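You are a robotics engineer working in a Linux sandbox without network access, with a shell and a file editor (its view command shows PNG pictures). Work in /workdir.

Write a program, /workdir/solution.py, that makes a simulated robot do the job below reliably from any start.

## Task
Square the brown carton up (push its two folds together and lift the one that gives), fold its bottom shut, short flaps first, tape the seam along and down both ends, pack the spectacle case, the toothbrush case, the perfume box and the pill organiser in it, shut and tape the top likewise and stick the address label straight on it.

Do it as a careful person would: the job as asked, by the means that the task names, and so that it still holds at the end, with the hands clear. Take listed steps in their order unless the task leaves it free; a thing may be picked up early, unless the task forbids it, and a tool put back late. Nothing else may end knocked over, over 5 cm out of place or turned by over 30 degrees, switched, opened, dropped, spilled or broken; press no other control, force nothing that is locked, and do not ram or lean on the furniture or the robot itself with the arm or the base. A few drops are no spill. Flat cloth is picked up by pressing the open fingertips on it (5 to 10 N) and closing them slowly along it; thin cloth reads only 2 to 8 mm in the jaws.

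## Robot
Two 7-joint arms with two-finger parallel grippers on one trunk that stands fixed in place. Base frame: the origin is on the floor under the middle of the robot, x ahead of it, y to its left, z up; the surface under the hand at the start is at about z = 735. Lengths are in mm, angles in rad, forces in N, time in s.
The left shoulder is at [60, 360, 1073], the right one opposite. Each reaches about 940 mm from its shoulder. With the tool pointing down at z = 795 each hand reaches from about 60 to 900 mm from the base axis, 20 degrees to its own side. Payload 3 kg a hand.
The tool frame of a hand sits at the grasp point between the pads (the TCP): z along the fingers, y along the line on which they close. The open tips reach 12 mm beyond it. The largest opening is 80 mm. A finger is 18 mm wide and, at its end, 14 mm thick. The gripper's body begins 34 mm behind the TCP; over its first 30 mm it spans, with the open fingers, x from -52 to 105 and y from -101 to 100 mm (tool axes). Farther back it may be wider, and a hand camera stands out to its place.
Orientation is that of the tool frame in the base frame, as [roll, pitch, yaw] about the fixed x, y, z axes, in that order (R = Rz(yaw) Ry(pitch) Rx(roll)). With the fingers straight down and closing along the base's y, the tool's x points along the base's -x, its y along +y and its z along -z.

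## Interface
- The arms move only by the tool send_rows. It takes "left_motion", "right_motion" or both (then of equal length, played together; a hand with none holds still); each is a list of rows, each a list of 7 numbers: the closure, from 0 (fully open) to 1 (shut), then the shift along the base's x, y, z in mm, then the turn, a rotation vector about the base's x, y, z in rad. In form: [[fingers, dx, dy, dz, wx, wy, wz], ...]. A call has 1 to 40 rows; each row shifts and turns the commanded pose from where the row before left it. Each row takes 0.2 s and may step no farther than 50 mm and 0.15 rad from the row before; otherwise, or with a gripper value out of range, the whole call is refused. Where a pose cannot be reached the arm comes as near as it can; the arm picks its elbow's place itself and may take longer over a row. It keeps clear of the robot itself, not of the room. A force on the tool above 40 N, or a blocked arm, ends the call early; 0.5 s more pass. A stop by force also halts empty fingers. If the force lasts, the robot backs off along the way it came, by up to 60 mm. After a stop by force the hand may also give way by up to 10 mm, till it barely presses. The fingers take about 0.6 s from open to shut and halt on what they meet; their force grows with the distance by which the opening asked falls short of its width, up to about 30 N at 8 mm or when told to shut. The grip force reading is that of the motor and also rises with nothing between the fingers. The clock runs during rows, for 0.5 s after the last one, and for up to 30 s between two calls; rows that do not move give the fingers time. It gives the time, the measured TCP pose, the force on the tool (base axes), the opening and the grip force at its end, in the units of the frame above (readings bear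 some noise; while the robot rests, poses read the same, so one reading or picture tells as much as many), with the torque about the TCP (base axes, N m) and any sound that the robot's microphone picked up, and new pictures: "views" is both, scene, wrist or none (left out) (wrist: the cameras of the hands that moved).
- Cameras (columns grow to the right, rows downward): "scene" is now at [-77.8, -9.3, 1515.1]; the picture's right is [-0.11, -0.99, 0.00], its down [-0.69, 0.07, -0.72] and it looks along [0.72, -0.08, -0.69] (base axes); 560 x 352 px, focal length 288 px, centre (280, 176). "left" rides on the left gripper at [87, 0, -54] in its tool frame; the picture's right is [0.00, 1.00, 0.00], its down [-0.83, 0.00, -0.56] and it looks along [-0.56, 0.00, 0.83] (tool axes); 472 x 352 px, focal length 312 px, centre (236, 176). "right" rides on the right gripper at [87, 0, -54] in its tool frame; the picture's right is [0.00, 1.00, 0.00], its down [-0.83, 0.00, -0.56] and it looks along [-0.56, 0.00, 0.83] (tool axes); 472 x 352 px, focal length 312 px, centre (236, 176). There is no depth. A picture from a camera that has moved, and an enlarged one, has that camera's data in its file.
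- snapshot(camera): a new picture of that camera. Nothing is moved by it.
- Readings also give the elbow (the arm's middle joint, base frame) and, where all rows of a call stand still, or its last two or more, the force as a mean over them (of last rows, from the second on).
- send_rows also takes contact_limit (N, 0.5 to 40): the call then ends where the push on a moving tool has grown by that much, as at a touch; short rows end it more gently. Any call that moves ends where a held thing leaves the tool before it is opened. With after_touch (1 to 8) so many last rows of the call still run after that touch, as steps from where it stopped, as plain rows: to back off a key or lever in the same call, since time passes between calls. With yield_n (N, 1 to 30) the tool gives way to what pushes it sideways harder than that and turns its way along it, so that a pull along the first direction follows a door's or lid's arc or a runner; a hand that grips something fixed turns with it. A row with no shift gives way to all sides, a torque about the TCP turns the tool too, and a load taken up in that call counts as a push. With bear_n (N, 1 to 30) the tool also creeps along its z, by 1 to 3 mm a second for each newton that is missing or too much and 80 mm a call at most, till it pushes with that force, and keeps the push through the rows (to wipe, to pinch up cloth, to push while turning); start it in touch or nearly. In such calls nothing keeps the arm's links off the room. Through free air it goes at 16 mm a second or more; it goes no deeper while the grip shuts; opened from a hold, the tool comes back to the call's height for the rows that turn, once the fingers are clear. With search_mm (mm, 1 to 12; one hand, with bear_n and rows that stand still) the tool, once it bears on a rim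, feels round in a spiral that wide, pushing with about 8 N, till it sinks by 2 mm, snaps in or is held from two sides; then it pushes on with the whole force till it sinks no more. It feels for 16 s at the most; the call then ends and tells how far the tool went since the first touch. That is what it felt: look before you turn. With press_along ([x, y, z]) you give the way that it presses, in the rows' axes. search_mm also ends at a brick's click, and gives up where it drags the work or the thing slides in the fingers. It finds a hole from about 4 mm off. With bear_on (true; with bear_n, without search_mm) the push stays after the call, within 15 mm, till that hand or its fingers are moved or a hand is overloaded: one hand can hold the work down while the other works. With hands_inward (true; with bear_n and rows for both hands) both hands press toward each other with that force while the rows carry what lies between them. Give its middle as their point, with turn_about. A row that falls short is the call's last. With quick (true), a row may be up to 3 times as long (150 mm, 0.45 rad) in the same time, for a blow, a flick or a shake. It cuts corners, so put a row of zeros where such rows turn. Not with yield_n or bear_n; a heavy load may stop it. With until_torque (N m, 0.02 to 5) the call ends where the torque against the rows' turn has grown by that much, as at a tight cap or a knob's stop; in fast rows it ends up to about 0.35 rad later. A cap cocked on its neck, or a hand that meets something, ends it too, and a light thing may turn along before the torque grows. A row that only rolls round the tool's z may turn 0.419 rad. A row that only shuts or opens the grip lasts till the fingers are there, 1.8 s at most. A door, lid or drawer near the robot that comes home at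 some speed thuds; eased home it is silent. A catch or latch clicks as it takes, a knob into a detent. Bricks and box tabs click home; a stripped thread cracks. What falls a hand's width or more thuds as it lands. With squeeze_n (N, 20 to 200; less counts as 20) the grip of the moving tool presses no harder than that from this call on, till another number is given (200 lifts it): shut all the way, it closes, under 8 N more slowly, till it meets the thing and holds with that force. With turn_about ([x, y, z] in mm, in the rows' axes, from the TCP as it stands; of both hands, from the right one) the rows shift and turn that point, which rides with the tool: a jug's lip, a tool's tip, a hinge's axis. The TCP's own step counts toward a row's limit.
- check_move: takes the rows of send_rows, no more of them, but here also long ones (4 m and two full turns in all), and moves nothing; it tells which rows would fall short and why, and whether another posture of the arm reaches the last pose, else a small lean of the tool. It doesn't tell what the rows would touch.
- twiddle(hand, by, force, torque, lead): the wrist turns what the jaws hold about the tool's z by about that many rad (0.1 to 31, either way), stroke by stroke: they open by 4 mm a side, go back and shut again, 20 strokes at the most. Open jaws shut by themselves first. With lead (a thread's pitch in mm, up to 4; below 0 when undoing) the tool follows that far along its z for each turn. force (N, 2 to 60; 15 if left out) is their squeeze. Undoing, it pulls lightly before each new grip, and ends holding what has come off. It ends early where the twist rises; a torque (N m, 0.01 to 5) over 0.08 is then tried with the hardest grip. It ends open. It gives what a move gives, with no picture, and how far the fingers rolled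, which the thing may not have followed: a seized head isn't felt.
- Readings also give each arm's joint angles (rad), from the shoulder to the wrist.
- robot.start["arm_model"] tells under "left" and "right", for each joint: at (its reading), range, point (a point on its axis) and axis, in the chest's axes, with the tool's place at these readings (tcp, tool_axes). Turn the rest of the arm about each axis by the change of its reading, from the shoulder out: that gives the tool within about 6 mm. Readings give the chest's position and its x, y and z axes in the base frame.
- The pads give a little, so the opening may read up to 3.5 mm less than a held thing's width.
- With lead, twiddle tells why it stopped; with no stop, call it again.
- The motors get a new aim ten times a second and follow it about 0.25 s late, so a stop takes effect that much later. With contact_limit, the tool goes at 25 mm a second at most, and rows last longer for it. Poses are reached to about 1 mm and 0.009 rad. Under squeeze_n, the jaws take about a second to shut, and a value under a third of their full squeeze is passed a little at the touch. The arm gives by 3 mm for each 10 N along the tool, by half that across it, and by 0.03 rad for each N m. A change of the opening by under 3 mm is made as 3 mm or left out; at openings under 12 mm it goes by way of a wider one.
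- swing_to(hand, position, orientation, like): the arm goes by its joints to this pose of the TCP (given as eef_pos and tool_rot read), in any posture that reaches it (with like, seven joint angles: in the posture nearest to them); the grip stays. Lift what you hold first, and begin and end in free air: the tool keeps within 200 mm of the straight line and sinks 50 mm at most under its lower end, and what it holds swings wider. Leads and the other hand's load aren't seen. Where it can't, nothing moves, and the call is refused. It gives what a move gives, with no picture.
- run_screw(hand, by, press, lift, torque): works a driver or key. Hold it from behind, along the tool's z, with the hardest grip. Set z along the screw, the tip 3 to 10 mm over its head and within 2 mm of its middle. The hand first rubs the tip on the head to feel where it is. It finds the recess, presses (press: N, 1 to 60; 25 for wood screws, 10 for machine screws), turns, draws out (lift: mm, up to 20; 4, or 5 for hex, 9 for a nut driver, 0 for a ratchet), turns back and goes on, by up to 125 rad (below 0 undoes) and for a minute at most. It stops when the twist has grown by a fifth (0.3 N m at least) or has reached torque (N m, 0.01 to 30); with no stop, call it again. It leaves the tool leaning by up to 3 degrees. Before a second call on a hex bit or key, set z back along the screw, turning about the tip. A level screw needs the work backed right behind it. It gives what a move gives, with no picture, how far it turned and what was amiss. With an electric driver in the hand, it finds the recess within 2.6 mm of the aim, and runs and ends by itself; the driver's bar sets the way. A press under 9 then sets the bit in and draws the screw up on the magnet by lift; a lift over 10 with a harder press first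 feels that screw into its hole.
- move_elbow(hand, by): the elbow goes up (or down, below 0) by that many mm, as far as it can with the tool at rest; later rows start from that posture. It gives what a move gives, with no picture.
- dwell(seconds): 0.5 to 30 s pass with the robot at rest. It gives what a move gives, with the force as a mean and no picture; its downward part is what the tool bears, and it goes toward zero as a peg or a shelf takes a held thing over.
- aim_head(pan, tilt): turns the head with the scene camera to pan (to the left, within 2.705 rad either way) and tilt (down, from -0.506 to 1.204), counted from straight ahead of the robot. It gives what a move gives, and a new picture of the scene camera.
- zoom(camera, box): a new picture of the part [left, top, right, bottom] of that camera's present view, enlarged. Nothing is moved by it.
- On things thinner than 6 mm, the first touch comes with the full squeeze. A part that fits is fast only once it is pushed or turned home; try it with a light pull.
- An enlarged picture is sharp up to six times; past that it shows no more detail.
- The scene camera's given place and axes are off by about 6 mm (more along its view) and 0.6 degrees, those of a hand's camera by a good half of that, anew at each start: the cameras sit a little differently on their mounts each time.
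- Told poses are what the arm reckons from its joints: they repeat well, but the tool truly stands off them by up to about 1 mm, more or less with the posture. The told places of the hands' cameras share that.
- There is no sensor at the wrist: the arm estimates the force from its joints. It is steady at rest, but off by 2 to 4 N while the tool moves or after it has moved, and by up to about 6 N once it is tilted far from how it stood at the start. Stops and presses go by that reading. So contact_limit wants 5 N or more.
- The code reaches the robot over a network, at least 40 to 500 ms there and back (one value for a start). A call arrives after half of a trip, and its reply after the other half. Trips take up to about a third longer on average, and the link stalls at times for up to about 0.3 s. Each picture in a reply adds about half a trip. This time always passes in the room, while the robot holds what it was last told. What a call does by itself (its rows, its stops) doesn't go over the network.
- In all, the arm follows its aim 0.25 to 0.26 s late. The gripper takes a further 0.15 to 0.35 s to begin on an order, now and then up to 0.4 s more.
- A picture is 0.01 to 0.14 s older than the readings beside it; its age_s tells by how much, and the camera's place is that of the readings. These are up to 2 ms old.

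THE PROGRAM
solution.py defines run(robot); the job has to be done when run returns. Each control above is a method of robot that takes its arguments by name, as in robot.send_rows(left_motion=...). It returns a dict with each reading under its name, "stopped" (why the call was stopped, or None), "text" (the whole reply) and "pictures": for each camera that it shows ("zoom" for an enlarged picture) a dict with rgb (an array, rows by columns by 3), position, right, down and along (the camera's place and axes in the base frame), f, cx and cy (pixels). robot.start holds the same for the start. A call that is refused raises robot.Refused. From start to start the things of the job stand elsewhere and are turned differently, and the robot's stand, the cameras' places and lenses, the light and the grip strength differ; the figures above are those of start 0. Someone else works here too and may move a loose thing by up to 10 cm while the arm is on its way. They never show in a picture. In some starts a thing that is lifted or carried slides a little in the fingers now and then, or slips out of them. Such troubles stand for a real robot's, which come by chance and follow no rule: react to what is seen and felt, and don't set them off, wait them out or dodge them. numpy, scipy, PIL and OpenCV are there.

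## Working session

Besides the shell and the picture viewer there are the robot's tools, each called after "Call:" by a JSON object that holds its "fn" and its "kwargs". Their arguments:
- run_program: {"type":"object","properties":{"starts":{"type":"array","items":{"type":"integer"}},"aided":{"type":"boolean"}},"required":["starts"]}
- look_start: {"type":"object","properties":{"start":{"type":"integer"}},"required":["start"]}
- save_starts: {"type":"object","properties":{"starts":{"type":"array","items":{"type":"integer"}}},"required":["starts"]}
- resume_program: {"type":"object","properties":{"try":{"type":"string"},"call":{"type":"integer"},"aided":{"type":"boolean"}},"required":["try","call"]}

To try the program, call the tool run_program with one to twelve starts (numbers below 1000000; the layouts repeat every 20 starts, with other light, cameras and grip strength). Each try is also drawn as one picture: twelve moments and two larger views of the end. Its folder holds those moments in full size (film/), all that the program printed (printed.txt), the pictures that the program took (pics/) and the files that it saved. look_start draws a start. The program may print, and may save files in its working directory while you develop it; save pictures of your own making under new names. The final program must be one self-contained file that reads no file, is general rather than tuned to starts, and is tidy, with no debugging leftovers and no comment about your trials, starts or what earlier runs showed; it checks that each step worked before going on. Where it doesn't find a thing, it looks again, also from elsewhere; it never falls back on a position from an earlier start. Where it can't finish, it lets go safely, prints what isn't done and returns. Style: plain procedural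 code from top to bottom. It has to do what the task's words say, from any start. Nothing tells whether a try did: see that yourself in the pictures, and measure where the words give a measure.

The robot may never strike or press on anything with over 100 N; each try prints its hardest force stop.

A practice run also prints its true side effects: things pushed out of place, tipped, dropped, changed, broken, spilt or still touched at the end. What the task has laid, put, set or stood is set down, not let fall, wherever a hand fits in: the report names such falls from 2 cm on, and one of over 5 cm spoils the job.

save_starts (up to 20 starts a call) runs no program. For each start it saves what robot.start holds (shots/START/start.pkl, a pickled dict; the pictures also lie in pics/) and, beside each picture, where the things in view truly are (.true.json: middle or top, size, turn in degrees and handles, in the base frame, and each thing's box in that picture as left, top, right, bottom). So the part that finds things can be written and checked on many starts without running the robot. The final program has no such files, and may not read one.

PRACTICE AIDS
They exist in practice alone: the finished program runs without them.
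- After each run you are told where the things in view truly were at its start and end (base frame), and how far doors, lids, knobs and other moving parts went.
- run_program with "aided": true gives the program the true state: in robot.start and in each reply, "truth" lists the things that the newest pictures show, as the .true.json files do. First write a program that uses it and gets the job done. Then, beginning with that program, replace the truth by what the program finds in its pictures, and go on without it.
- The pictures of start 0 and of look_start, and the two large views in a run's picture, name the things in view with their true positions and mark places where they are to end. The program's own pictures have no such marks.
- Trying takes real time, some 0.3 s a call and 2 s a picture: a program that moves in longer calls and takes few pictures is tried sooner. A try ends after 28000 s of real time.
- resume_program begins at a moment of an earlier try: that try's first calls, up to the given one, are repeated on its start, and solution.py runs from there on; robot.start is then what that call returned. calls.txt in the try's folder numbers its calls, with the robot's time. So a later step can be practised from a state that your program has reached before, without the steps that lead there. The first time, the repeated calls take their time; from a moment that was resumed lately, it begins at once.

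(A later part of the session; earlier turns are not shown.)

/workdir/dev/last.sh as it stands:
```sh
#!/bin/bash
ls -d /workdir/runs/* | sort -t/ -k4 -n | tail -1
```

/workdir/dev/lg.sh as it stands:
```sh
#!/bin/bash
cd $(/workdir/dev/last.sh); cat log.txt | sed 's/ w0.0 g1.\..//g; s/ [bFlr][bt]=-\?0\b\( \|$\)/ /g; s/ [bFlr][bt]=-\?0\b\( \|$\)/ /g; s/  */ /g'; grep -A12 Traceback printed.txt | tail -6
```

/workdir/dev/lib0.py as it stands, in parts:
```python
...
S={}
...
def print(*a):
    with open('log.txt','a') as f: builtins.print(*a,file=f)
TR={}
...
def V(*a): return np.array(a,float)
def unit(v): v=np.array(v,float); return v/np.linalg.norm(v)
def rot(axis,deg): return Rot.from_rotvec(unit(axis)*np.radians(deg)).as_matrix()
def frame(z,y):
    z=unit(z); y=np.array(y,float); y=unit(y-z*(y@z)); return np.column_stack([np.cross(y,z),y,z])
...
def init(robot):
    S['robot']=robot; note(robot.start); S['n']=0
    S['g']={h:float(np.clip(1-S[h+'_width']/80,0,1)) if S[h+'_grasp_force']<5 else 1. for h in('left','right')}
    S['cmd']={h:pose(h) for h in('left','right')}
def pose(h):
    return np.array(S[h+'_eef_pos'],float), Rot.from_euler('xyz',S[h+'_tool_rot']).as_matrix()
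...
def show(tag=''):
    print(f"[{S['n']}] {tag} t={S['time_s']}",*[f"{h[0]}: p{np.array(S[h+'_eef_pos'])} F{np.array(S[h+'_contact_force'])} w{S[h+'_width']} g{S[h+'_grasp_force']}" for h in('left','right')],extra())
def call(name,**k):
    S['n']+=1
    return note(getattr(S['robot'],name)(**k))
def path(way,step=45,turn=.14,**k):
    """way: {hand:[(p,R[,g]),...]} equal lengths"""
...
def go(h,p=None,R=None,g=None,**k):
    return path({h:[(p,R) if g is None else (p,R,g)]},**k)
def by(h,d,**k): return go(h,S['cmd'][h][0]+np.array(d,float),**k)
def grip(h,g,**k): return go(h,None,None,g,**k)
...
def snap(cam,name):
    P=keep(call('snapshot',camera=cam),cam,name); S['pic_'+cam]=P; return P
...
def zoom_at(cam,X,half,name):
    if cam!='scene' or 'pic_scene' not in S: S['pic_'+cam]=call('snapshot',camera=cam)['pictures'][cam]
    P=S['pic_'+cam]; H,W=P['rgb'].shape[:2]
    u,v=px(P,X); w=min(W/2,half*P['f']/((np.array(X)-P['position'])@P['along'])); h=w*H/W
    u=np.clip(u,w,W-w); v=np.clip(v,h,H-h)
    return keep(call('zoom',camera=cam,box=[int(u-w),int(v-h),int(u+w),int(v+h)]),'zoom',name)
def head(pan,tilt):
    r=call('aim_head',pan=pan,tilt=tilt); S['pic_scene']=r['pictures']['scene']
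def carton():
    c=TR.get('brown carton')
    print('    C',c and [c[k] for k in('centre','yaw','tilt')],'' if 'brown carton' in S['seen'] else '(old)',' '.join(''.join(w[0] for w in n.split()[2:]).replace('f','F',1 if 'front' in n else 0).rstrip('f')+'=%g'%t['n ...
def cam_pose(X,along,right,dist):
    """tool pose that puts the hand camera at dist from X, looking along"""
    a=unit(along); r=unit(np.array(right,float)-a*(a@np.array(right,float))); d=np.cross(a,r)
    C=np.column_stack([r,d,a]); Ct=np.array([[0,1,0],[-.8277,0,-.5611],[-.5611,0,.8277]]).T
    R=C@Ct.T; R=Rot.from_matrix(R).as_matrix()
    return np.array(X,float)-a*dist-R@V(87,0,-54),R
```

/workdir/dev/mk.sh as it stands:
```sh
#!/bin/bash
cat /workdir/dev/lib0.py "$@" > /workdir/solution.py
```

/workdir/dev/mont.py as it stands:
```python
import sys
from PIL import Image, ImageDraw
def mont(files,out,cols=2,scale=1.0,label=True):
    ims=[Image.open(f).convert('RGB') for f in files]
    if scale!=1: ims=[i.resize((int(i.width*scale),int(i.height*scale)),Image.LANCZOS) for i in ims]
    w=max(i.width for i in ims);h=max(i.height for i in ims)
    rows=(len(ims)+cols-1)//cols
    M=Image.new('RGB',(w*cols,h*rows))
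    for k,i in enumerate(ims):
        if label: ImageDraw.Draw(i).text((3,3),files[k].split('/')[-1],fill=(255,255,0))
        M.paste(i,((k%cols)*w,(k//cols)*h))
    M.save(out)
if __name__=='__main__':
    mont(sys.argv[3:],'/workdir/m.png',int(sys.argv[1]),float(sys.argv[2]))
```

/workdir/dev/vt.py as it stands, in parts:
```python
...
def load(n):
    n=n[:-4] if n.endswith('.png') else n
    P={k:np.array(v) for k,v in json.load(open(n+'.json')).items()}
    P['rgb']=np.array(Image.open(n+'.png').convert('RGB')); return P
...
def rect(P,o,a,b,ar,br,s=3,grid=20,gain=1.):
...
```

```bash
cd /workdir; dev/lg.sh; cd $(dev/last.sh); python3 ../../dev/mont.py 3 1 $(ls zl.png zr.png a90.png a130.png a80.png b.png)
```

```text
 C [[713.0, -28.0, 737.0], -93.0, 0] bw=178 lt=0 lw=2
[3] down t=5.5 l: p[721.2 114. 749.4] F[ 0.7 -1.6 -0.2] w0.0 g24.8 r: p[ 697. -339.6 753. ] F[0.1 1.5 1.6] w0.0 g25.2 
 C [[713.0, -28.0, 737.0], -93.0, 0] bw=178 lt=0 lw=2
[4] push t=7.3 l: p[719.7 101.8 748.3] F[ 0.1 4.6 -1.7] w0.0 g25.5 r: p[ 697.6 -327.8 752.8] F[ 0.2 -4.7 1.2] w0.0 g24.9 
 C [[713.0, -27.0, 737.0], -93.0, 0] bw=178 lt=0 lw=2
[9] lift t=10.0 l: p[720.1 102.1 759.9] F[-1. 4.4 -1. ] w0.0 g24.9 r: p[ 697. -327.1 763.6] F[ 0.5 -3.5 -1.4] w0.0 g25.0 
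 C [[713.0, -27.0, 746.0], -93.0, 0] bw=178 lw=2 rw=2
[10] push t=10.9 l: p[720.2 101.7 759.8] F[-0.7 7.2 -0.8] w0.0 g25.0 r: p[ 696.8 -327.3 763.9] F[-0.1 -6.5 -1.5] w0.0 g25.1 
 C [[713.0, -27.0, 746.0], -93.0, 0] bw=178 lw=2 rw=2
[11] push t=11.9 l: p[720.1 101.3 759.6] F[-0.4 10. 0.7] w0.0 g24.5 r: p[ 697.7 -326.7 764.6] F[-0.9 -8.8 -1.3] w0.0 g24.7 
 C [[713.0, -27.0, 742.0], -93.0, 2] bw=173.4 lw=6.6 rw=6.6
[12] th12 t=13.0 l: p[720.1 100.8 770.7] F[ 0.9 8. -1.4] w0.0 g25.2 r: p[ 697.3 -326.6 766.5] F[-0.5 -8.2 -1.8] w0.0 g24.8 
 C [[713.0, -27.0, 748.0], -93.0, 5] bw=170.2 lw=9.8 rw=9.8
[13] th20 t=14.2 l: p[720.7 100.8 785.5] F[-0.8 8.1 0.8] w0.0 g24.9 r: p[ 697.8 -326.2 779.3] F[-0.3 -9.2 -1.6] w0.0 g25.5 
 C [[714.0, -27.0, 760.0], -93.0, 6] bw=167.4 lw=12.6 rw=12.6
[14] th30 t=15.5 l: p[719.6 96.5 804.1] F[-0.9 4.9 -1.4] w0.0 g24.9 r: p[ 697.5 -321.1 795.6] F[-0.4 -5.1 -1.6] w0.0 g25.2 
 C [[713.0, -29.0, 764.0], -93.0, 13] bw=151.4 lw=28.6 rw=28.6
[15] th45 t=17.1 l: p[719.9 88.7 831.4] F[1.1 5.7 1.7] w0.0 g25.0 r: p[ 697.6 -313. 818.8] F[-0.7 -4.8 -1.1] w0.0 g24.9 
 C [[713.0, -33.0, 778.0], -93.0, 20] bw=136.1 lw=43.9 rw=43.9
[16] th60 t=18.6 l: p[718.9 76.9 858.2] F[-0.6 4. 1.9] w0.0 g25.3 r: p[ 698.7 -301.1 840.6] F[-1.1 -3.8 -1. ] w0.0 g25.1 
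 C [[713.0, -39.0, 792.0], -93.0, 27] bw=119.9 lw=60.1 rw=60.1
[17] th75 t=20.1 l: p[718.5 62. 882.6] F[0.7 3.9 1. ] w0.0 g25.0 r: p[ 699.7 -285.7 860.7] F[ 0.1 -4.4 -2.1] w0.0 g24.7 
 C [[713.0, -46.0, 804.0], -93.0, 34] bw=104.3 lw=75.7 rw=75.7
[18] th90 t=21.6 l: p[717.4 44.1 905.7] F[0.1 5. 2.2] w0.0 g25.0 r: p[ 700.6 -268. 877.8] F[-0.5 -4.9 0. ] w0.0 g25.3 
 C [[712.0, -55.0, 816.0], -93.0, 41] bw=88.5 lw=91.5 rw=91.5
[20] th100 t=23.4 l: p[717. 32.1 918.4] F[0. 1.7 1.5] w0.0 g25.2 r: p[ 701.3 -254.6 888. ] F[ 0. -4.5 0.9] w0.0 g24.5 
 C [[712.0, -62.0, 822.0], -93.0, 46] bw=78.3 lw=101.7 rw=101.7
[21] th110 t=24.7 l: p[716. 18.5 930.5] F[-1.6 1.1 1. ] w0.0 g25.1 r: p[ 702. -240.6 896.6] F[ 1.1 -4.7 -0.3] w0.0 g24.7 
 C [[711.0, -69.0, 829.0], -93.0, 51] bw=68 lw=112 rw=112
[22] th120 t=26.0 l: p[715.5 5. 940.2] F[-1.1 4.4 2. ] w0.0 g25.3 r: p[ 702.5 -225.8 903.6] F[ 1.1 -3.1 -0.9] w0.0 g25.3 
 C [[711.0, -76.0, 834.0], -93.0, 55] bw=57.8 lw=122.2 rw=122.2
[23] th130 t=27.4 l: p[714. -11.3 949.4] F[-1. 2.9 1.2] w0.0 g24.9 r: p[ 703.1 -211.9 908. ] F[ 0.2 -1.9 1.1] w0.0 g25.2 
 C [[710.0, -84.0, 839.0], -93.0, 60] bw=47.8 lw=132.2 rw=132.2
[25] th120 t=29.5 l: p[715.9 18.3 929.6] F[-0.8 2.6 -0.2] w0.0 g25.2 r: p[ 703.3 -215.1 908.5] F[1.1 0.6 3.5] w0.0 g24.6 
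 C [[711.0, -70.0, 829.0], -93.0, 51] bw=58 lw=122 rw=122
[26] th110 t=31.2 l: p[717.6 42.6 907.6] F[-1.5 2.8 1.7] w0.0 g24.9 r: p[ 702.9 -220.2 906.5] F[0.5 0.9 4.6] w0.0 g25.1 
 C [[712.0, -57.0, 818.0], -93.0, 43] bw=67.9 lw=112.1 rw=112.1
[27] th100 t=33.0 l: p[718.4 66.1 878.6] F[-1.5 4.1 2. ] w0.0 g25.3 r: p[ 703.1 -222.7 905.9] F[-0.7 0.7 6.2] w0.0 g25.4 
 C [[712.0, -45.0, 804.0], -93.0, 34] bw=77.9 lw=102.1 rw=102.1
[28] th95 t=34.7 l: p[719.4 83. 848.5] F[-0.5 7. 2.8] w0.0 g25.1 r: p[ 703.7 -215. 908.9] F[-0.6 -2.5 6.7] w0.0 g25.0 
 C [[713.0, -37.0, 789.0], -93.0, 26] bw=83.3 lw=96.7 rw=96.7
[29] th90 t=36.3 l: p[719.6 94.1 820.3] F[-3.2 4.1 3.2] w0.0 g24.9 r: p[ 704.2 -209.5 911.2] F[-0.4 -2.9 6.1] w0.0 g24.9 
 C [[713.0, -32.0, 776.0], -93.0, 19] bw=88.2 lw=91.8 rw=91.8
[30] th85 t=38.0 l: p[720.6 102. 787. ] F[0.2 6.1 1.1] w0.0 g24.8 r: p[ 704.8 -200.6 914.4] F[-0.1 -1.7 6.8] w0.0 g25.0 
 C [[714.0, -29.0, 759.0], -93.0, 11] bw=92.9 lw=87.1 rw=87.1
[31] th80 t=39.6 l: p[722. 102.5 776.6] F[-8.9 -0.6 27. ] w0.0 g24.6 r: p[ 704.4 -197.9 915.1] F[ 0.2 -1.3 6.8] w0.0 g24.9 
 C [[714.0, -29.0, 754.0], -93.0, 8] bw=94.3 lw=85.7 rw=85.7
[33] rel t=42.5 l: p[716.5 123.5 782.9] F[ -5.9 -11.8 4.3] w0.0 g24.9 r: p[ 704.1 -236.9 931.7] F[ 0.9 2.2 -2. ] w0.0 g24.8 
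 C [[714.0, -36.0, 737.0], -93.0, 0] bb=0.1 bt=0.1 bw=110.7 lw=69.3 rw=69.3
 C [[714.0, -36.0, 737.0], -93.0, 0] bb=0.1 bt=0.1 bw=110.7 lw=69.3 rw=69.3
 C [[714.0, -36.0, 737.0], -93.0, 0] bb=0.1 bt=0.1 bw=110.7 lw=69.3 rw=69.3
```

View /workdir/m.png

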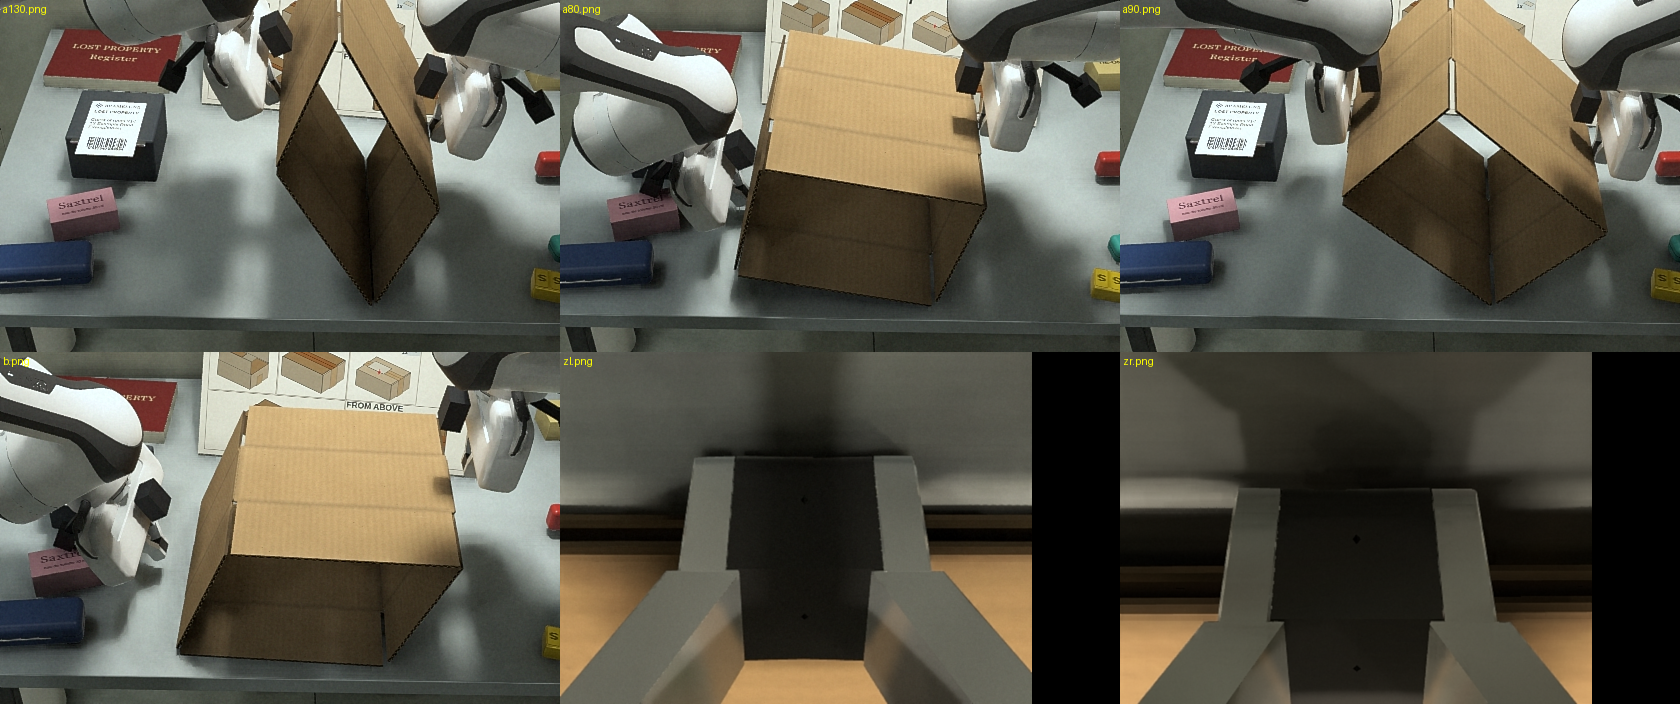

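```bash
cd /workdir; cat > dev/kin.py <<'E'
import numpy as np
from scipy.spatial.transform import Rotation as Rot
# arm at zero joint angles is derived from the model that the robot reports
def _r(a,t): return Rot.from_rotvec(np.array(a)*t).as_matrix()
class Arm:
    def __init__(s,m,chest=(0,0,1073)):
        s.q0=np.array(m['at']); s.lim=np.array(m['range']); s.P=np.array(m['point'])+chest; s.A=np.array(m['axis']); s.A/=np.linalg.norm(s.A,axis=1)[:,None]
        s.t=np.array(m['tcp'])+chest; s.R=Rot.from_matrix(np.array(m['tool_axes']).T).as_matrix()
    def fk(s,q):
        R=np.eye(3); t=np.zeros(3); P=[];A=[]
        for i in range(7):
            P.append(R@s.P[i]+t); A.append(R@s.A[i])
            a=s.A[i]; th=q[i]-s.q0[i]; K=np.array([[0,-a[2],a[1]],[a[2],0,-a[0]],[-a[1],a[0],0]])
            Ri=np.eye(3)+np.sin(th)*K+(1-np.cos(th))*K@K
            t=t+R@(s.P[i]-Ri@s.P[i]); R=R@Ri
        return R@s.t+t,R@s.R,np.array(P),np.array(A)
    def ik(s,p,R,q,rest=None,n=30,k=0.0,w=None):
        q=np.array(q,float)
        for i in range(n):
            t,Q,P,A=s.fk(q)
            e=np.r_[(p-t)/300,Rot.from_matrix(R@Q.T).as_rotvec()]
            J=np.vstack([np.cross(A,t-P).T/300,A.T])
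            free=np.ones(7)
            for _ in range(3):
                Jf=J*free; Jp=Jf.T@np.linalg.inv(Jf@Jf.T+1e-4*np.eye(6))
                dq=Jp@e
                if rest is not None and i<n-5: dq+=free*((np.eye(7)-Jp@Jf)@(k*(rest-q)*(1 if w is None else w)))
                bad=((q+dq<s.lim[:,0])|(q+dq>s.lim[:,1]))&(free>0)&((q<=s.lim[:,0]+1e-6)|(q>=s.lim[:,1]-1e-6))
                if not bad.any(): break
                free[bad]=0
            dq*=min(1,.3/(abs(dq).max()+1e-9))
            q=np.clip(q+dq,s.lim[:,0],s.lim[:,1])
            if rest is None and abs(e).max()<1e-4: break
        t,Q,P,A=s.fk(q)
        return q,np.linalg.norm(p-t),np.linalg.norm(Rot.from_matrix(R@Q.T).as_rotvec())
def arms():
    import pickle
    m=pickle.load(open('/workdir/shots/0/start.pkl','rb'))['arm_model']
    return {h:Arm(m[h]) for h in m}
E
cat >> dev/lib0.py <<'E'
np.set_printoptions(precision=1)
def joints(*hs):
    for h in hs or('left','right'): print('    q',h[0],[round(v,2) for v in S[h+'_joint angles']],'elbow',np.array(S[h+'_elbow']).round())
def st(tag):
    show(tag); carton()
E
cat > dev/e7.py <<'E'
def run(robot):
    init(robot)
    head(0,.72)
    c=np.array(TR['brown carton']['centre']); c[2]=0
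    Z=rot([0,0,1],TR['brown carton']['yaw']+90)
    yl=120; yr=-290; yd=-120; x=-12; G=.45
    def hands(A,C,ll,lr,Q=Z):
        RL=Q@rot([1,0,0],-ll)@frame([0,0,-1],[1,0,0]); RR=Q@rot([1,0,0],lr)@frame([0,0,-1],[-1,0,0])
        return (A-RL@V(-9,0,12),RL,G),(C-RR@V(-9,0,12),RR,G)
    def two(A,C,ll=8,lr=8,tag=None,**k):
        l,r=hands(c+Z@A,c+Z@C,ll,lr); path({'left':[l],'right':[r]},views='scene' if tag else 'none',**k)
        if tag: st(tag)
    two(V(x,yl+12,830),V(x,yr-12,830)); two(V(x,yl+12,738),V(x,yr-12,742))
    two(V(x,yl-3,738),V(x,yr+3,742),step=3)
    two(V(x,yl-3,750),V(x,yr+3,754),step=3)
    for d in(5,7,9,11,13):
        two(V(x,yl-d,750),V(x,yr+d,754),tag='push')
        if TR['brown carton left wall']['now']>5: break
    else: return
    L=[];R=[]
    for th in(12,20,30,45,60):
        t,a=np.radians([th,th*.415]); pre=max(2,d*(1-th/45))
        A=V(x,yd+240*np.cos(a),738+240*np.sin(a)); C=V(x,yd-170*np.cos(t-a),737+170*np.sin(t-a))
        u=unit(C-A); l,r=hands(c+Z@(A+u*pre),c+Z@(C-u*pre),8,8); L.append(l);R.append(r)
    path({'left':L,'right':R},step=10,views='scene'); st('60'); joints()
    M=c+Z@(A+C)/2
    def air(M,th,lean,roll,yaw):
        d=np.sqrt(240**2+170**2+2*240*170*np.cos(np.radians(th)))/2-2
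        Q=rot([0,0,1],yaw)@rot([0,1,0],roll)
        return hands(M+Q@V(0,d,0),M+Q@V(0,-d,0),lean,lean,Q)
    def seq(a,b,n,tag,**k):
        W=[air(a[0]+(b[0]-a[0])*s,*[u+(v-u)*s for u,v in zip(a[1:],b[1:])]) for s in np.arange(1,n+1)/n]
        path({'left':[w[0] for w in W],'right':[w[1] for w in W]},views='scene',**k); st(tag); joints(); return b
    k=(M,60,8,0,TR['brown carton']['yaw']+90)
    k=seq(k,(V(640,-60,940),75,50,0,0),16,'up')
    k=seq(k,(V(620,-60,950),85,90,0,0),12,'lean'); zoom_at('scene',[650,-60,900],350,'a')
    k=seq(k,(V(620,-60,950),95,90,90,0),20,'roll'); zoom_at('scene',[650,-60,900],350,'b')
    k=seq(k,(V(660,-60,900),150,90,90,0),20,'over'); zoom_at('scene',[650,-60,900],350,'c')
    k=seq(k,(V(660,-60,882),145,90,90,0),5,'down')
    k=seq(k,(V(660,-60,882),50,90,90,0),25,'rel'); zoom_at('scene',[650,-60,900],350,'d')
    call('dwell',seconds=10); snap('scene','x'); carton()
E
dev/mk.sh dev/e7.py; rm m.png
```

```text
(no output)
```

Call:
{"fn": "run_program", "kwargs": {"starts": [14], "aided": true}}

```text
start 14: the program ran to its end; ended at 49 s after 20 calls; force stops 2, the hardest at 45 N; side effects: none; picture: runs/012_start14/film.png
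truly, at the start (base frame, mm): brown carton middle [713.0, -28.0, 737.0], turned -93.0 degrees; spectacle case middle [615.0, 276.0, 752.0], turned 95.0 degrees; brown carton inside top [668.0, -26.0, 823.0], turned -93.0 degrees; toothbrush case middle [673.0, -465.0, 748.0], turned -82.0 degrees; perfume box middle [703.0, 228.0, 753.0], turned -72.0 degrees; pill organiser middle [591.0, -396.0, 746.0], turned 77.0 degrees; address label middle [814.0, 200.0, 810.0], turned -93.0 degrees; brown carton back bottom flap middle [611.0, -193.0, 747.0], turned to 0.0 degrees (shut 90.0, open 0.0); brown carton back wall middle [705.0, -197.0, 747.0], turned to 178.0 degrees (shut 90.0, open 0.0); label feeder middle [840.0, 199.0, 772.0], turned -93.0 degrees; brown carton left bottom flap middle [625.0, 12.0, 744.0], turned to 0.0 degrees (shut 90.0, open 0.0); brown carton front bottom flap middle [619.0, -23.0, 737.0], turned to 0.0 degrees (shut 90.0, open 0.0); brown carton left wall middle [714.0, 7.0, 744.0], turned to 2.0 degrees (shut 90.0, open 0.0); brown carton back top flap middle [798.0, -202.0, 747.0], turned to 0.0 degrees (shut 90.0, open 0.0); brown carton left top flap middle [804.0, 3.0, 744.0], turned to 0.0 degrees (shut 90.0, open 0.0); brown carton front top flap middle [806.0, -32.0, 737.0], turned to 0.0 degrees (shut 90.0, open 0.0)
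truly, at the end (base frame, mm): brown carton middle [579.0, -17.0, 871.0], turned -128.0 degrees; spectacle case middle [615.0, 276.0, 752.0], turned 95.0 degrees; toothbrush case middle [673.0, -465.0, 748.0], turned -82.0 degrees; perfume box middle [703.0, 228.0, 753.0], turned -72.0 degrees; pill organiser middle [591.0, -396.0, 746.0], turned 77.0 degrees; address label middle [814.0, 200.0, 810.0], turned -93.0 degrees; brown carton right wall middle [581.0, -156.0, 871.0], turned to 98.6 degrees (shut 90.0, open 0.0); brown carton left wall middle [730.0, 37.0, 871.0], turned to 98.6 degrees (shut 90.0, open 0.0); brown carton right bottom flap middle [580.0, -156.0, 961.0], turned to 0.0 degrees (shut 90.0, open 0.0); brown carton left bottom flap middle [730.0, 37.0, 961.0], turned to 0.0 degrees (shut 90.0, open 0.0); brown carton right top flap middle [580.0, -156.0, 782.0], turned to -0.0 degrees (shut 90.0, open 0.0); brown carton left top flap middle [730.0, 37.0, 782.0], turned to 0.0 degrees (shut 90.0, open 0.0); brown carton back wall middle [731.0, -102.0, 871.0], turned to 81.4 degrees (shut 90.0, open 0.0); brown carton front bottom flap middle [579.0, -17.0, 965.0], turned to 0.0 degrees (shut 90.0, open 0.0); brown carton back bottom flap middle [731.0, -102.0, 965.0], turned to 0.0 degrees (shut 90.0, open 0.0); brown carton front top flap middle [580.0, -18.0, 778.0], turned to 1.4 degrees (shut 90.0, open 0.0)
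truly, parts that move: brown carton back bottom flap turns from 90 (shut) to 0 (open) degrees: 0 at the start, 0 to 0 on the way, 0 at the end; brown carton back wall turns from 90 (shut) to 0 (open) degrees: 178 at the start, 45 to 178 on the way, 81.4 at the end; brown carton left bottom flap turns from 90 (shut) to 0 (open) degrees: 0 at the start, 0 to 0 on the way, 0 at the end; brown carton front bottom flap turns from 90 (shut) to 0 (open) degrees: 0 at the start, 0 to 0 on the way, 0 at the end; brown carton left wall turns from 90 (shut) to 0 (open) degrees: 2 at the start, 2 to 135 on the way, 98.6 at the end; brown carton back top flap turns from 90 (shut) to 0 (open) degrees: 0 at the start, 0 to 0 on the way, 0 at the end; brown carton left top flap turns from 90 (shut) to 0 (open) degrees: 0 at the start, 0 to 0 on the way, 0 at the end; brown carton front top flap turns from 90 (shut) to 0 (open) degrees: 0 at the start, 0 to 1.4 on the way, 1.4 at the end
```

```bash
cd /workdir; dev/lg.sh; cd $(dev/last.sh); python3 ../../dev/mont.py 2 1 $(ls a.png b.png c.png d.png)
```

```text
[6] push t=9.6 l: p[708.2 102. 759.9] F[-0.4 6.3 0. ] w43.9 g0.4 r: p[ 685.5 -327. 763.9] F[ 1.4 -6.6 -1.3] w43.9 g0.0 
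 C [[713.0, -27.0, 746.0], -93.0, 0] bw=178 lt=0 lw=2
[7] push t=10.5 l: p[707.9 101.4 759.3] F[ 0.6 10. -0.8] w43.9 g0.3 r: p[ 685.9 -326.8 764.2] F[ 0.3 -10. -0.4] w43.9 g0.1 
 C [[713.0, -28.0, 742.0], -93.0, 2] bw=173 lw=7 
[8] 60 t=13.5 l: p[707.5 81.2 849.3] F[ 0. 6.7 -0.3] w43.9 g0.2 r: p[ 687.4 -297.9 846. ] F[-0.8 -5.4 0.6] w43.9 g0.1 
 C [[713.0, -38.0, 787.0], -93.0, 25] bw=120.6 lw=59.4 rw=59.4
 q l [0.09, 0.76, 0.35, 1.6, -0.15, 0.78, -1.17] elbow [ 331. 308. 1248.]
 q r [-0.11, 0.56, 0.2, 1.92, 0.05, 0.66, -1.5] elbow [ 296. -370. 1298.]
[9] up t=17.4 l: p[639.9 116.9 940.8] F[-2.2 4.6 -1.7] w43.9 g0.2 r: p[ 640.8 -237.8 941.6] F[-1.4 -3.1 -4.9] w43.9 g0.0 
 C [[651.0, 0.0, 877.0], -90.0, 31] bw=103.4 lw=76.6 rw=76.6
 q l [-0.69, 0.65, 1.02, 2.06, 0.56, 0.6, -1.85] elbow [ 280. 450. 1297.]
 q r [-0.56, 0.42, 0.62, 2.05, 0.83, 0.93, -2.14] elbow [ 247. -422. 1333.]
[10] lean t=20.6 l: p[619.3 103.2 942.1] F[-2. 4.9 1.5] w43.9 g0.0 r: p[ 620. -224.5 941.4] F[-4.6 -3.5 -7.6] w43.9 g0.7 
 C [[633.0, -8.0, 879.0], -90.0, 35] bw=91.8 lw=88.2 rw=88.2
 q l [-0.95, 1.21, 1.23, 2.07, 0.79, 0.7, -2.32] elbow [ 300. 564. 1160.]
 q r [-0.78, 0.72, 0.72, 2.02, 1.15, 1.3, -2.5] elbow [ 279. -501. 1270.]
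[12] roll t=25.6 l: p[610.6 90.5 950. ] F[-3.6 5.6 0.2] w43.9 g0.1 r: p[ 610.9 -211.2 949.9] F[-2.2 -2.6 -6.3] w43.9 g0.1 
 C [[541.0, -16.0, 937.0], -129.0, 91] bw=81.3 lt=0 lw=98.7 rw=98.7
 q l [-0.84, 0.97, 1.11, 2.07, 1.1, 0.85, -0.9] elbow [ 303. 521. 1221.]
 q r [-0.68, 0.63, 0.63, 2.05, 1.25, 1.36, -0.96] elbow [ 277. -474. 1288.]
[14] over t=30.7 l: p[655.1 38.9 900.2] F[-3. 2.2 0.1] w43.9 g0.1 r: p[ 653.9 -161.5 900.3] F[-3.1 -2.1 -7. ] w43.9 g0.0 stopped in row 20 (left hand): the force on the tool passed its limit at 43 N (the readings are from after the stop); the commanded pose is now the measured one
 C [[574.0, -55.0, 884.0], -138.0, 90] bw=45.1 lt=0 lw=134.9 rw=134.9
 q l [-0.62, 1.14, 1.03, 1.84, 1.08, 0.79, -0.92] elbow [ 349. 481. 1165.]
 q r [-0.54, 0.83, 0.61, 1.88, 1.27, 1.24, -0.98] elbow [ 323. -463. 1237.]
[16] down t=32.2 l: p[661.4 39.8 893.1] F[-2.8 6.1 -0.8] w43.9 g0.1 r: p[ 655.9 -159.6 892.7] F[-4.1 -4.1 -6.1] w43.9 g0.0 stopped in row 3 (left hand): the force on the tool passed its limit at 45 N (the readings are from after the stop); the commanded pose is now the measured one
 C [[578.0, -51.0, 876.0], -139.0, 90] bw=45 lw=135 rw=135
 q l [-0.61, 1.16, 1.01, 1.81, 1.07, 0.8, -0.92] elbow [ 352. 478. 1159.]
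 q r [-0.53, 0.85, 0.61, 1.87, 1.27, 1.23, -0.98] elbow [ 327. -463. 1230.]
[17] rel t=38.0 l: p[650.1 136.4 882.1] F[-2.7 2.6 0. ] w43.9 g0.2 r: p[ 650.4 -256.3 883. ] F[-4. 0.9 -4.7] w43.9 g0.0 
 C [[579.0, -17.0, 871.0], -128.0, 90] bw=81.4 Ft=1.4 lw=98.6 rw=98.6
 q l [-0.76, 1.1, 0.94, 1.88, 0.97, 0.98, -0.89] elbow [ 326. 521. 1174.]
 q r [-0.63, 0.86, 0.52, 1.82, 1.13, 1.39, -0.95] elbow [ 315. -497. 1224.]
 C [[579.0, -17.0, 871.0], -128.0, 90] bw=81.4 Ft=1.4 lw=98.6 rw=98.6
```

View /workdir/m.png

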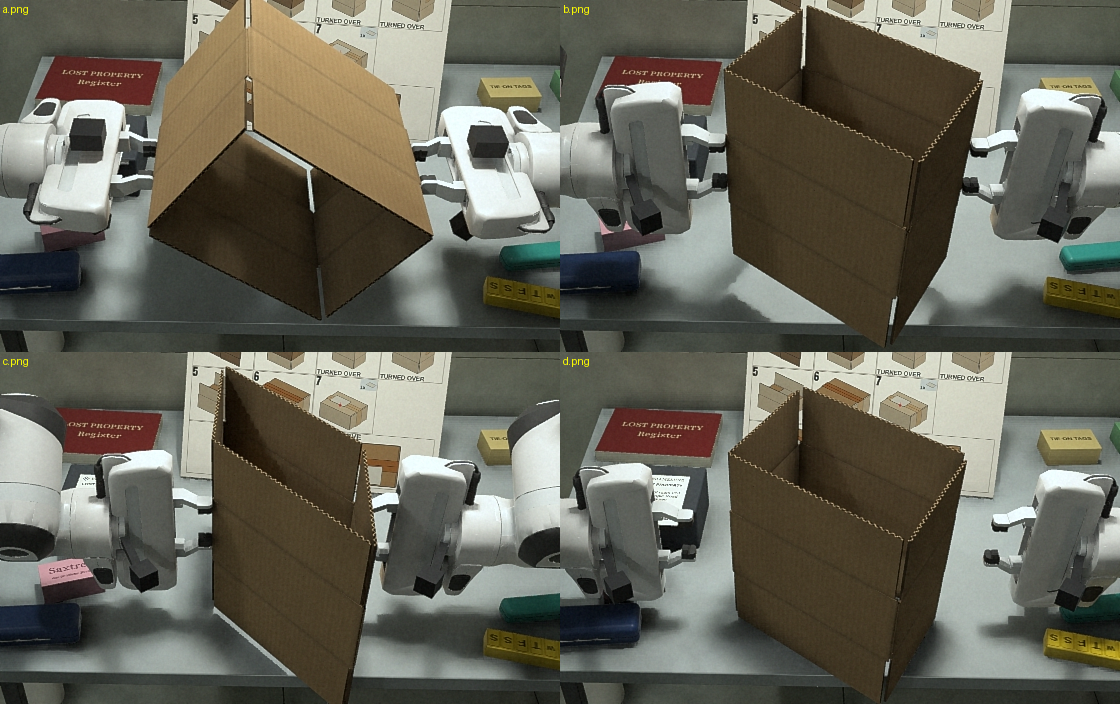

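```bash
cd /workdir; python3 - <<'E'
import sys; sys.path.insert(0,'/workdir/dev')
from vt import *
P=load('runs/003_start16/pics/003_scene')
im=rect(P,[0,0,735],[0,-1,0],[1,0,0],(-560,760),(440,1300),s=.8,grid=100,gain=1.3)
P2=load('runs/005_start16/right')
im2=rect(P2,[0,-640,0],[-1,0,0],[0,0,1],(-1000,200),(500,1500),s=.65,grid=100,gain=2)
M=Image.new('RGB',(im.width+im2.width,im.height)); M.paste(im,(0,0)); M.paste(im2,(im.width,0)); M.save('m.png')
E
```

```text
(no output)
```

View /workdir/m.png

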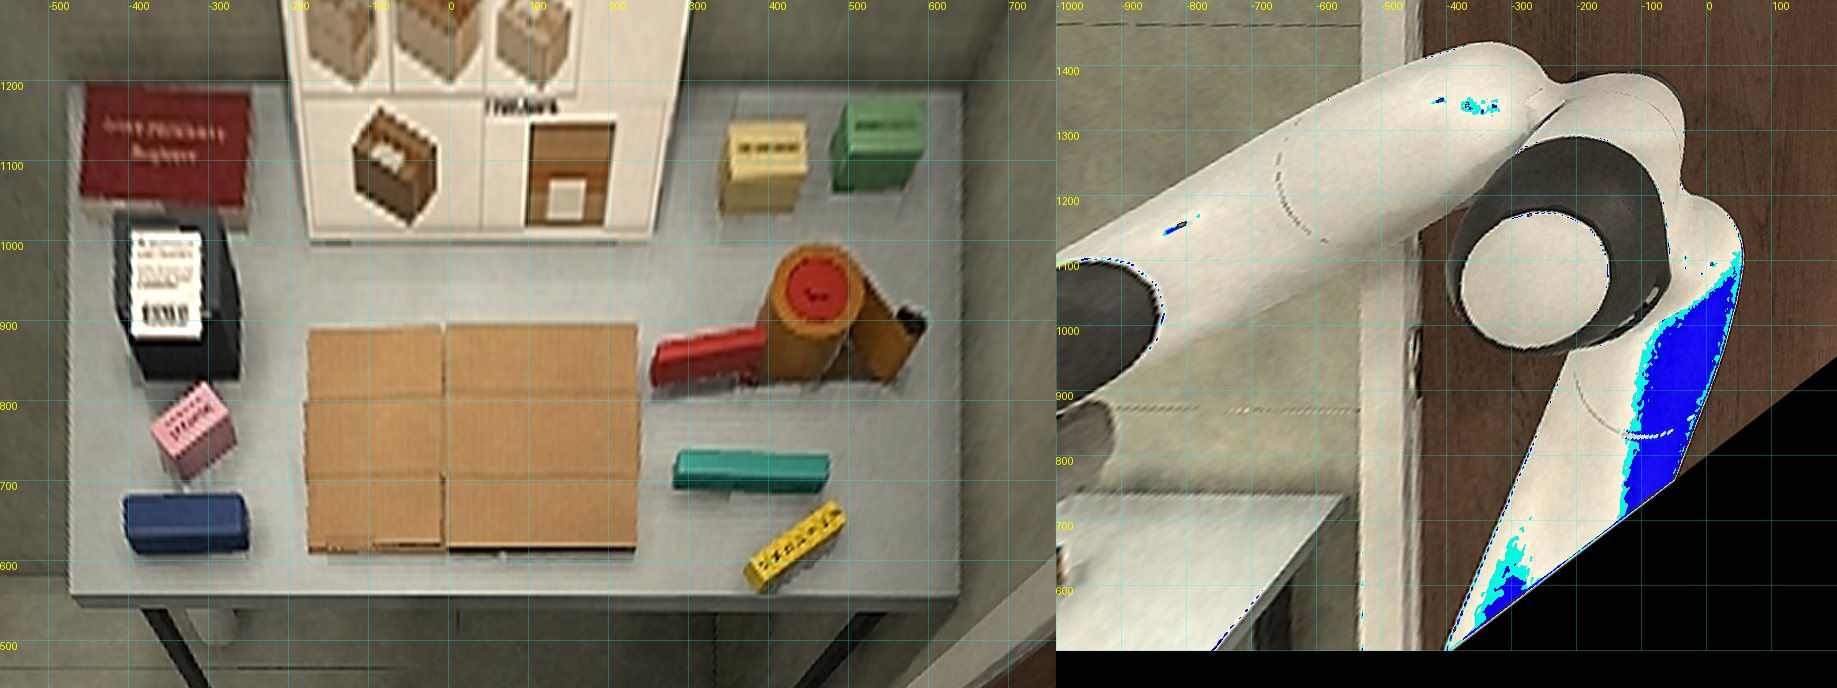

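```bash
cd /workdir; cat >> dev/lib0.py <<'E'
def gun():
    g=TR.get('red tape gun')
    if 'red tape gun' not in S['seen']: print('    gun unseen'); return
    p,R=pose('right'); print('    G',g['centre'],g['yaw'],g['tilt'],'in tool: centre',R.T@(np.array(g['centre'])-p),'handle',R.T@(np.array(g['handles'][0])-p),'T',S['right_ft_torque'])
E
cat > dev/e8.py <<'E'
def run(robot):
    init(robot)
    head(0,.6)
    g=TR['red tape gun']; t=np.radians(g['yaw']); a=V(np.cos(t),np.sin(t),0); H=np.array(g['handles'][0])
    R=frame([0,0,-1],np.cross([0,0,-1],a))
    P=H+a*50
    go('right',P+V(0,0,100),R,.3); go('right',P+V(0,0,-2),R,views='both',step=20); show('at'); gun(); joints('right')
    grip('right',1,views='both'); show('shut'); gun()
    by('right',[0,0,10],step=3,views='both'); show('lift'); gun()
    by('right',[0,0,60],step=10,views='both'); show('lift'); gun()
    call('dwell',seconds=3); snap('scene','x'); show(); gun()
    zoom_at('scene',P+V(0,-60,70),200,'a')
    go('right',V(700,-250,1050),R,step=25,views='both'); show(); gun()
    R2=frame([1,0,0],np.cross([1,0,0],[0,0,-1]))
    go('right',V(620,-100,1150),R2,step=25,turn=.1,views='both'); show('hang'); gun(); joints('right')
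    zoom_at('scene',V(620,-100,1050),220,'b')
    R3=frame([0,1,0],np.cross([0,1,0],[0,0,-1]))
    go('right',V(620,0,1150),R3,step=25,turn=.1,views='both'); show('hang'); gun(); joints('right')
    X=V(620+23,0,1150-188)
    zoom_at('scene',X+V(0,0,100),220,'c'); zoom_at('scene',X,100,'d')
    p,Rl=cam_pose(X+V(0,0,30),[0,-1,-.05],[1,0,0],230); go('left',p,Rl); show(); snap('left','e'); zoom_at('left',X,60,'f')
    go('right',V(620,0,1150),rot([0,0,1],-60)@R3); zoom_at('left',V(620+12,-20,1150-188),60,'g')
E
dev/mk.sh dev/e8.py; rm m.png
```

```text
(no output)
```

Call:
{"fn": "run_program", "kwargs": {"starts": [16], "aided": true}}

```text
start 16: the program ran to its end; ended at 27 s after 22 calls; force stops 0; side effects: door leaf is still touched; lp gun is still touched; picture: runs/013_start16/film.png
truly, at the start (base frame, mm): brown carton middle [737.0, 53.0, 737.0], turned -90.0 degrees; spectacle case middle [622.0, 313.0, 752.0], turned -88.0 degrees; brown carton inside top [692.0, 53.0, 823.0], turned -90.0 degrees; toothbrush case middle [692.0, -372.0, 748.0], turned -92.0 degrees; perfume box middle [729.0, 304.0, 753.0], turned 129.0 degrees; pill organiser middle [603.0, -428.0, 746.0], turned 126.0 degrees; address label middle [837.0, 313.0, 810.0], turned -90.0 degrees; brown carton back bottom flap middle [643.0, -117.0, 747.0], turned to 0.0 degrees (shut 90.0, open 0.0); brown carton back wall middle [737.0, -117.0, 747.0], turned to 178.0 degrees (shut 90.0, open 0.0); brown carton back top flap middle [831.0, -117.0, 747.0], turned to 0.0 degrees (shut 90.0, open 0.0); brown carton left bottom flap middle [647.0, 88.0, 744.0], turned to 0.0 degrees (shut 90.0, open 0.0); brown carton front bottom flap middle [643.0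, 53.0, 737.0], turned to 0.0 degrees (shut 90.0, open 0.0); red tape gun middle [846.0, -396.0, 764.0], turned -80.0 degrees; brown carton left wall middle [737.0, 88.0, 744.0], turned to 2.0 degrees (shut 90.0, open 0.0); label feeder middle [863.0, 313.0, 772.0], turned -90.0 degrees
truly, at the end (base frame, mm): spectacle case middle [622.0, 313.0, 752.0], turned -88.0 degrees; brown carton inside top [692.0, 53.0, 823.0], turned -90.0 degrees; toothbrush case middle [692.0, -372.0, 748.0], turned -92.0 degrees; perfume box middle [729.0, 304.0, 753.0], turned 129.0 degrees; pill organiser middle [603.0, -428.0, 746.0], turned 126.0 degrees; address label middle [837.0, 313.0, 810.0], turned -90.0 degrees; red tape gun middle [722.0, -277.0, 1033.0], turned -80.0 degrees; brown carton left bottom flap middle [647.0, 88.0, 744.0], turned to 0.0 degrees (shut 90.0, open 0.0); brown carton front bottom flap middle [643.0, 53.0, 737.0], turned to 0.0 degrees (shut 90.0, open 0.0); brown carton left wall middle [737.0, 88.0, 744.0], turned to 2.0 degrees (shut 90.0, open 0.0); brown carton back wall middle [737.0, -117.0, 747.0], turned to 178.0 degrees (shut 90.0, open 0.0); brown carton back bottom flap middle [643.0, -117.0, 747.0], turned to 0.0 degrees (shut 90.0, open 0.0); brown carton left top flap middle [827.0, 88.0, 744.0], turned to 0.0 degrees (shut 90.0, open 0.0); brown carton back top flap middle [831.0, -117.0, 747.0], turned to 0.0 degrees (shut 90.0, open 0.0); label feeder middle [863.0, 313.0, 772.0], turned -90.0 degrees
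truly, parts that move: brown carton back bottom flap turns from 90 (shut) to 0 (open) degrees: 0 at the start, 0 to 0 on the way, 0 at the end; brown carton back wall turns from 90 (shut) to 0 (open) degrees: 178 at the start, 178 to 178 on the way, 178 at the end; brown carton back top flap turns from 90 (shut) to 0 (open) degrees: 0 at the start, 0 to 0 on the way, 0 at the end; brown carton left bottom flap turns from 90 (shut) to 0 (open) degrees: 0 at the start, 0 to 0 on the way, 0 at the end; brown carton front bottom flap turns from 90 (shut) to 0 (open) degrees: 0 at the start, 0 to 0 on the way, 0 at the end; brown carton left wall turns from 90 (shut) to 0 (open) degrees: 2 at the start, 2 to 2 on the way, 2 at the end; brown carton front top flap turns from 90 (shut) to 0 (open) degrees: 0 at the start, 0 to 0 on the way, 0 at the end; brown carton right wall turns from 90 (shut) to 0 (open) degrees: 2 at the start, 2 to 2 on the way, 2 at the end
```

```bash
cd /workdir; dev/lg.sh; cd $(dev/last.sh); python3 ../../dev/mont.py 3 1 $(ls a.png b.png c.png e.png f.png g.png)
```

```text
[3] at t=6.3 l: p[ 555. 282. 1069.2] F[-1.2 0.8 -0.4] w80.0 g0.1 r: p[ 822. -356.5 761.2] F[-0.6 -0.9 2.4] w56.0 g0.0 
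 G [846.0, -396.0, 764.0] -80.0 0 in tool: centre [ 43.1 -16.7 -2.8] handle [-50.3 0.2 -2.8] T [-0.09, -0.26, -0.03]
 q r [-0.13, 1.13, 0.21, 1.11, -0.24, 0.92, -1.64] elbow [ 380. -384. 1136.]
[4] shut t=8.2 l: p[ 555.1 282. 1069.1] F[-0.9 0.7 -0.3] w80.0 g0.1 r: p[ 821.7 -356.8 761.2] F[-2.3 0.1 2.1] w22.0 g20.8 
 G [846.0, -396.0, 764.0] -80.0 0 in tool: centre [ 42.8 -17.1 -2.8] handle [-50.6 -0.1 -2.8] T [-0.24, -0.43, -0.17]
[5] lift t=9.7 l: p[ 555.3 281.9 1069. ] F[-1. 0.7 -0.5] w80.0 g0.2 r: p[ 821.7 -356.9 769.5] F[-0.7 -1.7 -4.2] w22.0 g21.1 
 G [846.0, -396.0, 770.0] -80.0 3 in tool: centre [ 42.8 -17. -0.9] handle [-50.7 -0.2 -5.1] T [0.29, 0.03, -0.04]
[6] lift t=11.6 l: p[ 555.3 281.9 1069.1] F[-1.1 0.6 -0.3] w80.0 g0.0 r: p[ 821.4 -357. 831.7] F[-0.6 -1. -4.3] w22.0 g21.0 
 G [846.0, -394.0, 817.0] -80.0 22 in tool: centre [ 40.8 -17.8 14.5] handle [-45.7 -0.6 -20.1] T [0.06, -0.1, -0.11]
[8] t=15.3 l: p[ 555.2 281.9 1069.1] F[-1. 0.8 -0.3] w80.0 g0.0 r: p[ 821.3 -357. 831.4] F[-0.5 -1.2 -3.4] w22.0 g21.1 taken
 G [846.0, -394.0, 817.0] -80.0 22 in tool: centre [ 40.8 -17.9 14.3] handle [-45.6 -0.6 -20.5] T [0.02, -0.09, -0.09]
[10] t=18.6 l: p[ 555.1 282. 1069.1] F[-1.4 -0.4 0.3] w80.0 g0.0 r: p[ 699.9 -249.4 1048.6] F[-1. 0.1 -2.9] w22.0 g21.3 
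 G [724.0, -286.0, 1030.0] -80.0 26 in tool: centre [ 40.3 -17.4 18.4] handle [-44.2 0.3 -22.2] T [0.09, -0.23, -0.11]
[11] hang t=20.8 l: p[ 554.1 282.1 1069.2] F[0. 0. 0.1] w80.0 g0.0 r: p[ 699.4 -244.4 1052.5] F[-0.3 -0.2 -4.3] w22.0 g20.7 the right forearm leant on something, up to 73 N | hardest press of base, trunk or arm so far: 44 N | stopped in row 1 (right hand): the arm was blocked; the commanded pose is now the measured one
 G [723.0, -281.0, 1035.0] -80.0 26 in tool: centre [ 40.3 -16.5 17.5] handle [-44.2 0.3 -22.5] T [0.01, 0.01, -0.15]
 q r [-0.68, 0.56, 1.06, 1.66, -0.51, 1.23, -1.27] elbow [ 262. -431. 1320.]
[13] hang t=21.9 l: p[ 554.8 281.2 1069.3] F[-0.4 0.1 0.2] w80.0 g0.0 r: p[ 697.9 -242.7 1050.8] F[-0.3 0.3 -4.3] w22.0 g20.3 the right forearm leant on something, up to 31 N | hardest press of base, trunk or arm so far: 44 N | stopped in row 2 (right hand): the arm was blocked; the commanded pose is now the measured one
 G [722.0, -279.0, 1033.0] -80.0 26 in tool: centre [ 40.1 -17.1 17.6] handle [-43.5 0. -23.1] T [0.05, 0.0, -0.12]
 q r [-0.68, 0.56, 1.06, 1.66, -0.51, 1.23, -1.27] elbow [ 262. -431. 1320.]
[16] t=25.7 l: p[ 643.6 133.5 1040.3] F[-0.4 -1.5 1.3] w80.0 g0.0 r: p[ 698.1 -242.2 1050.4] F[ 0. 0.3 -3.1] w22.0 g21.0 the right forearm leant on something, up to 18 N | hardest press of base, trunk or arm so far: 44 N
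```

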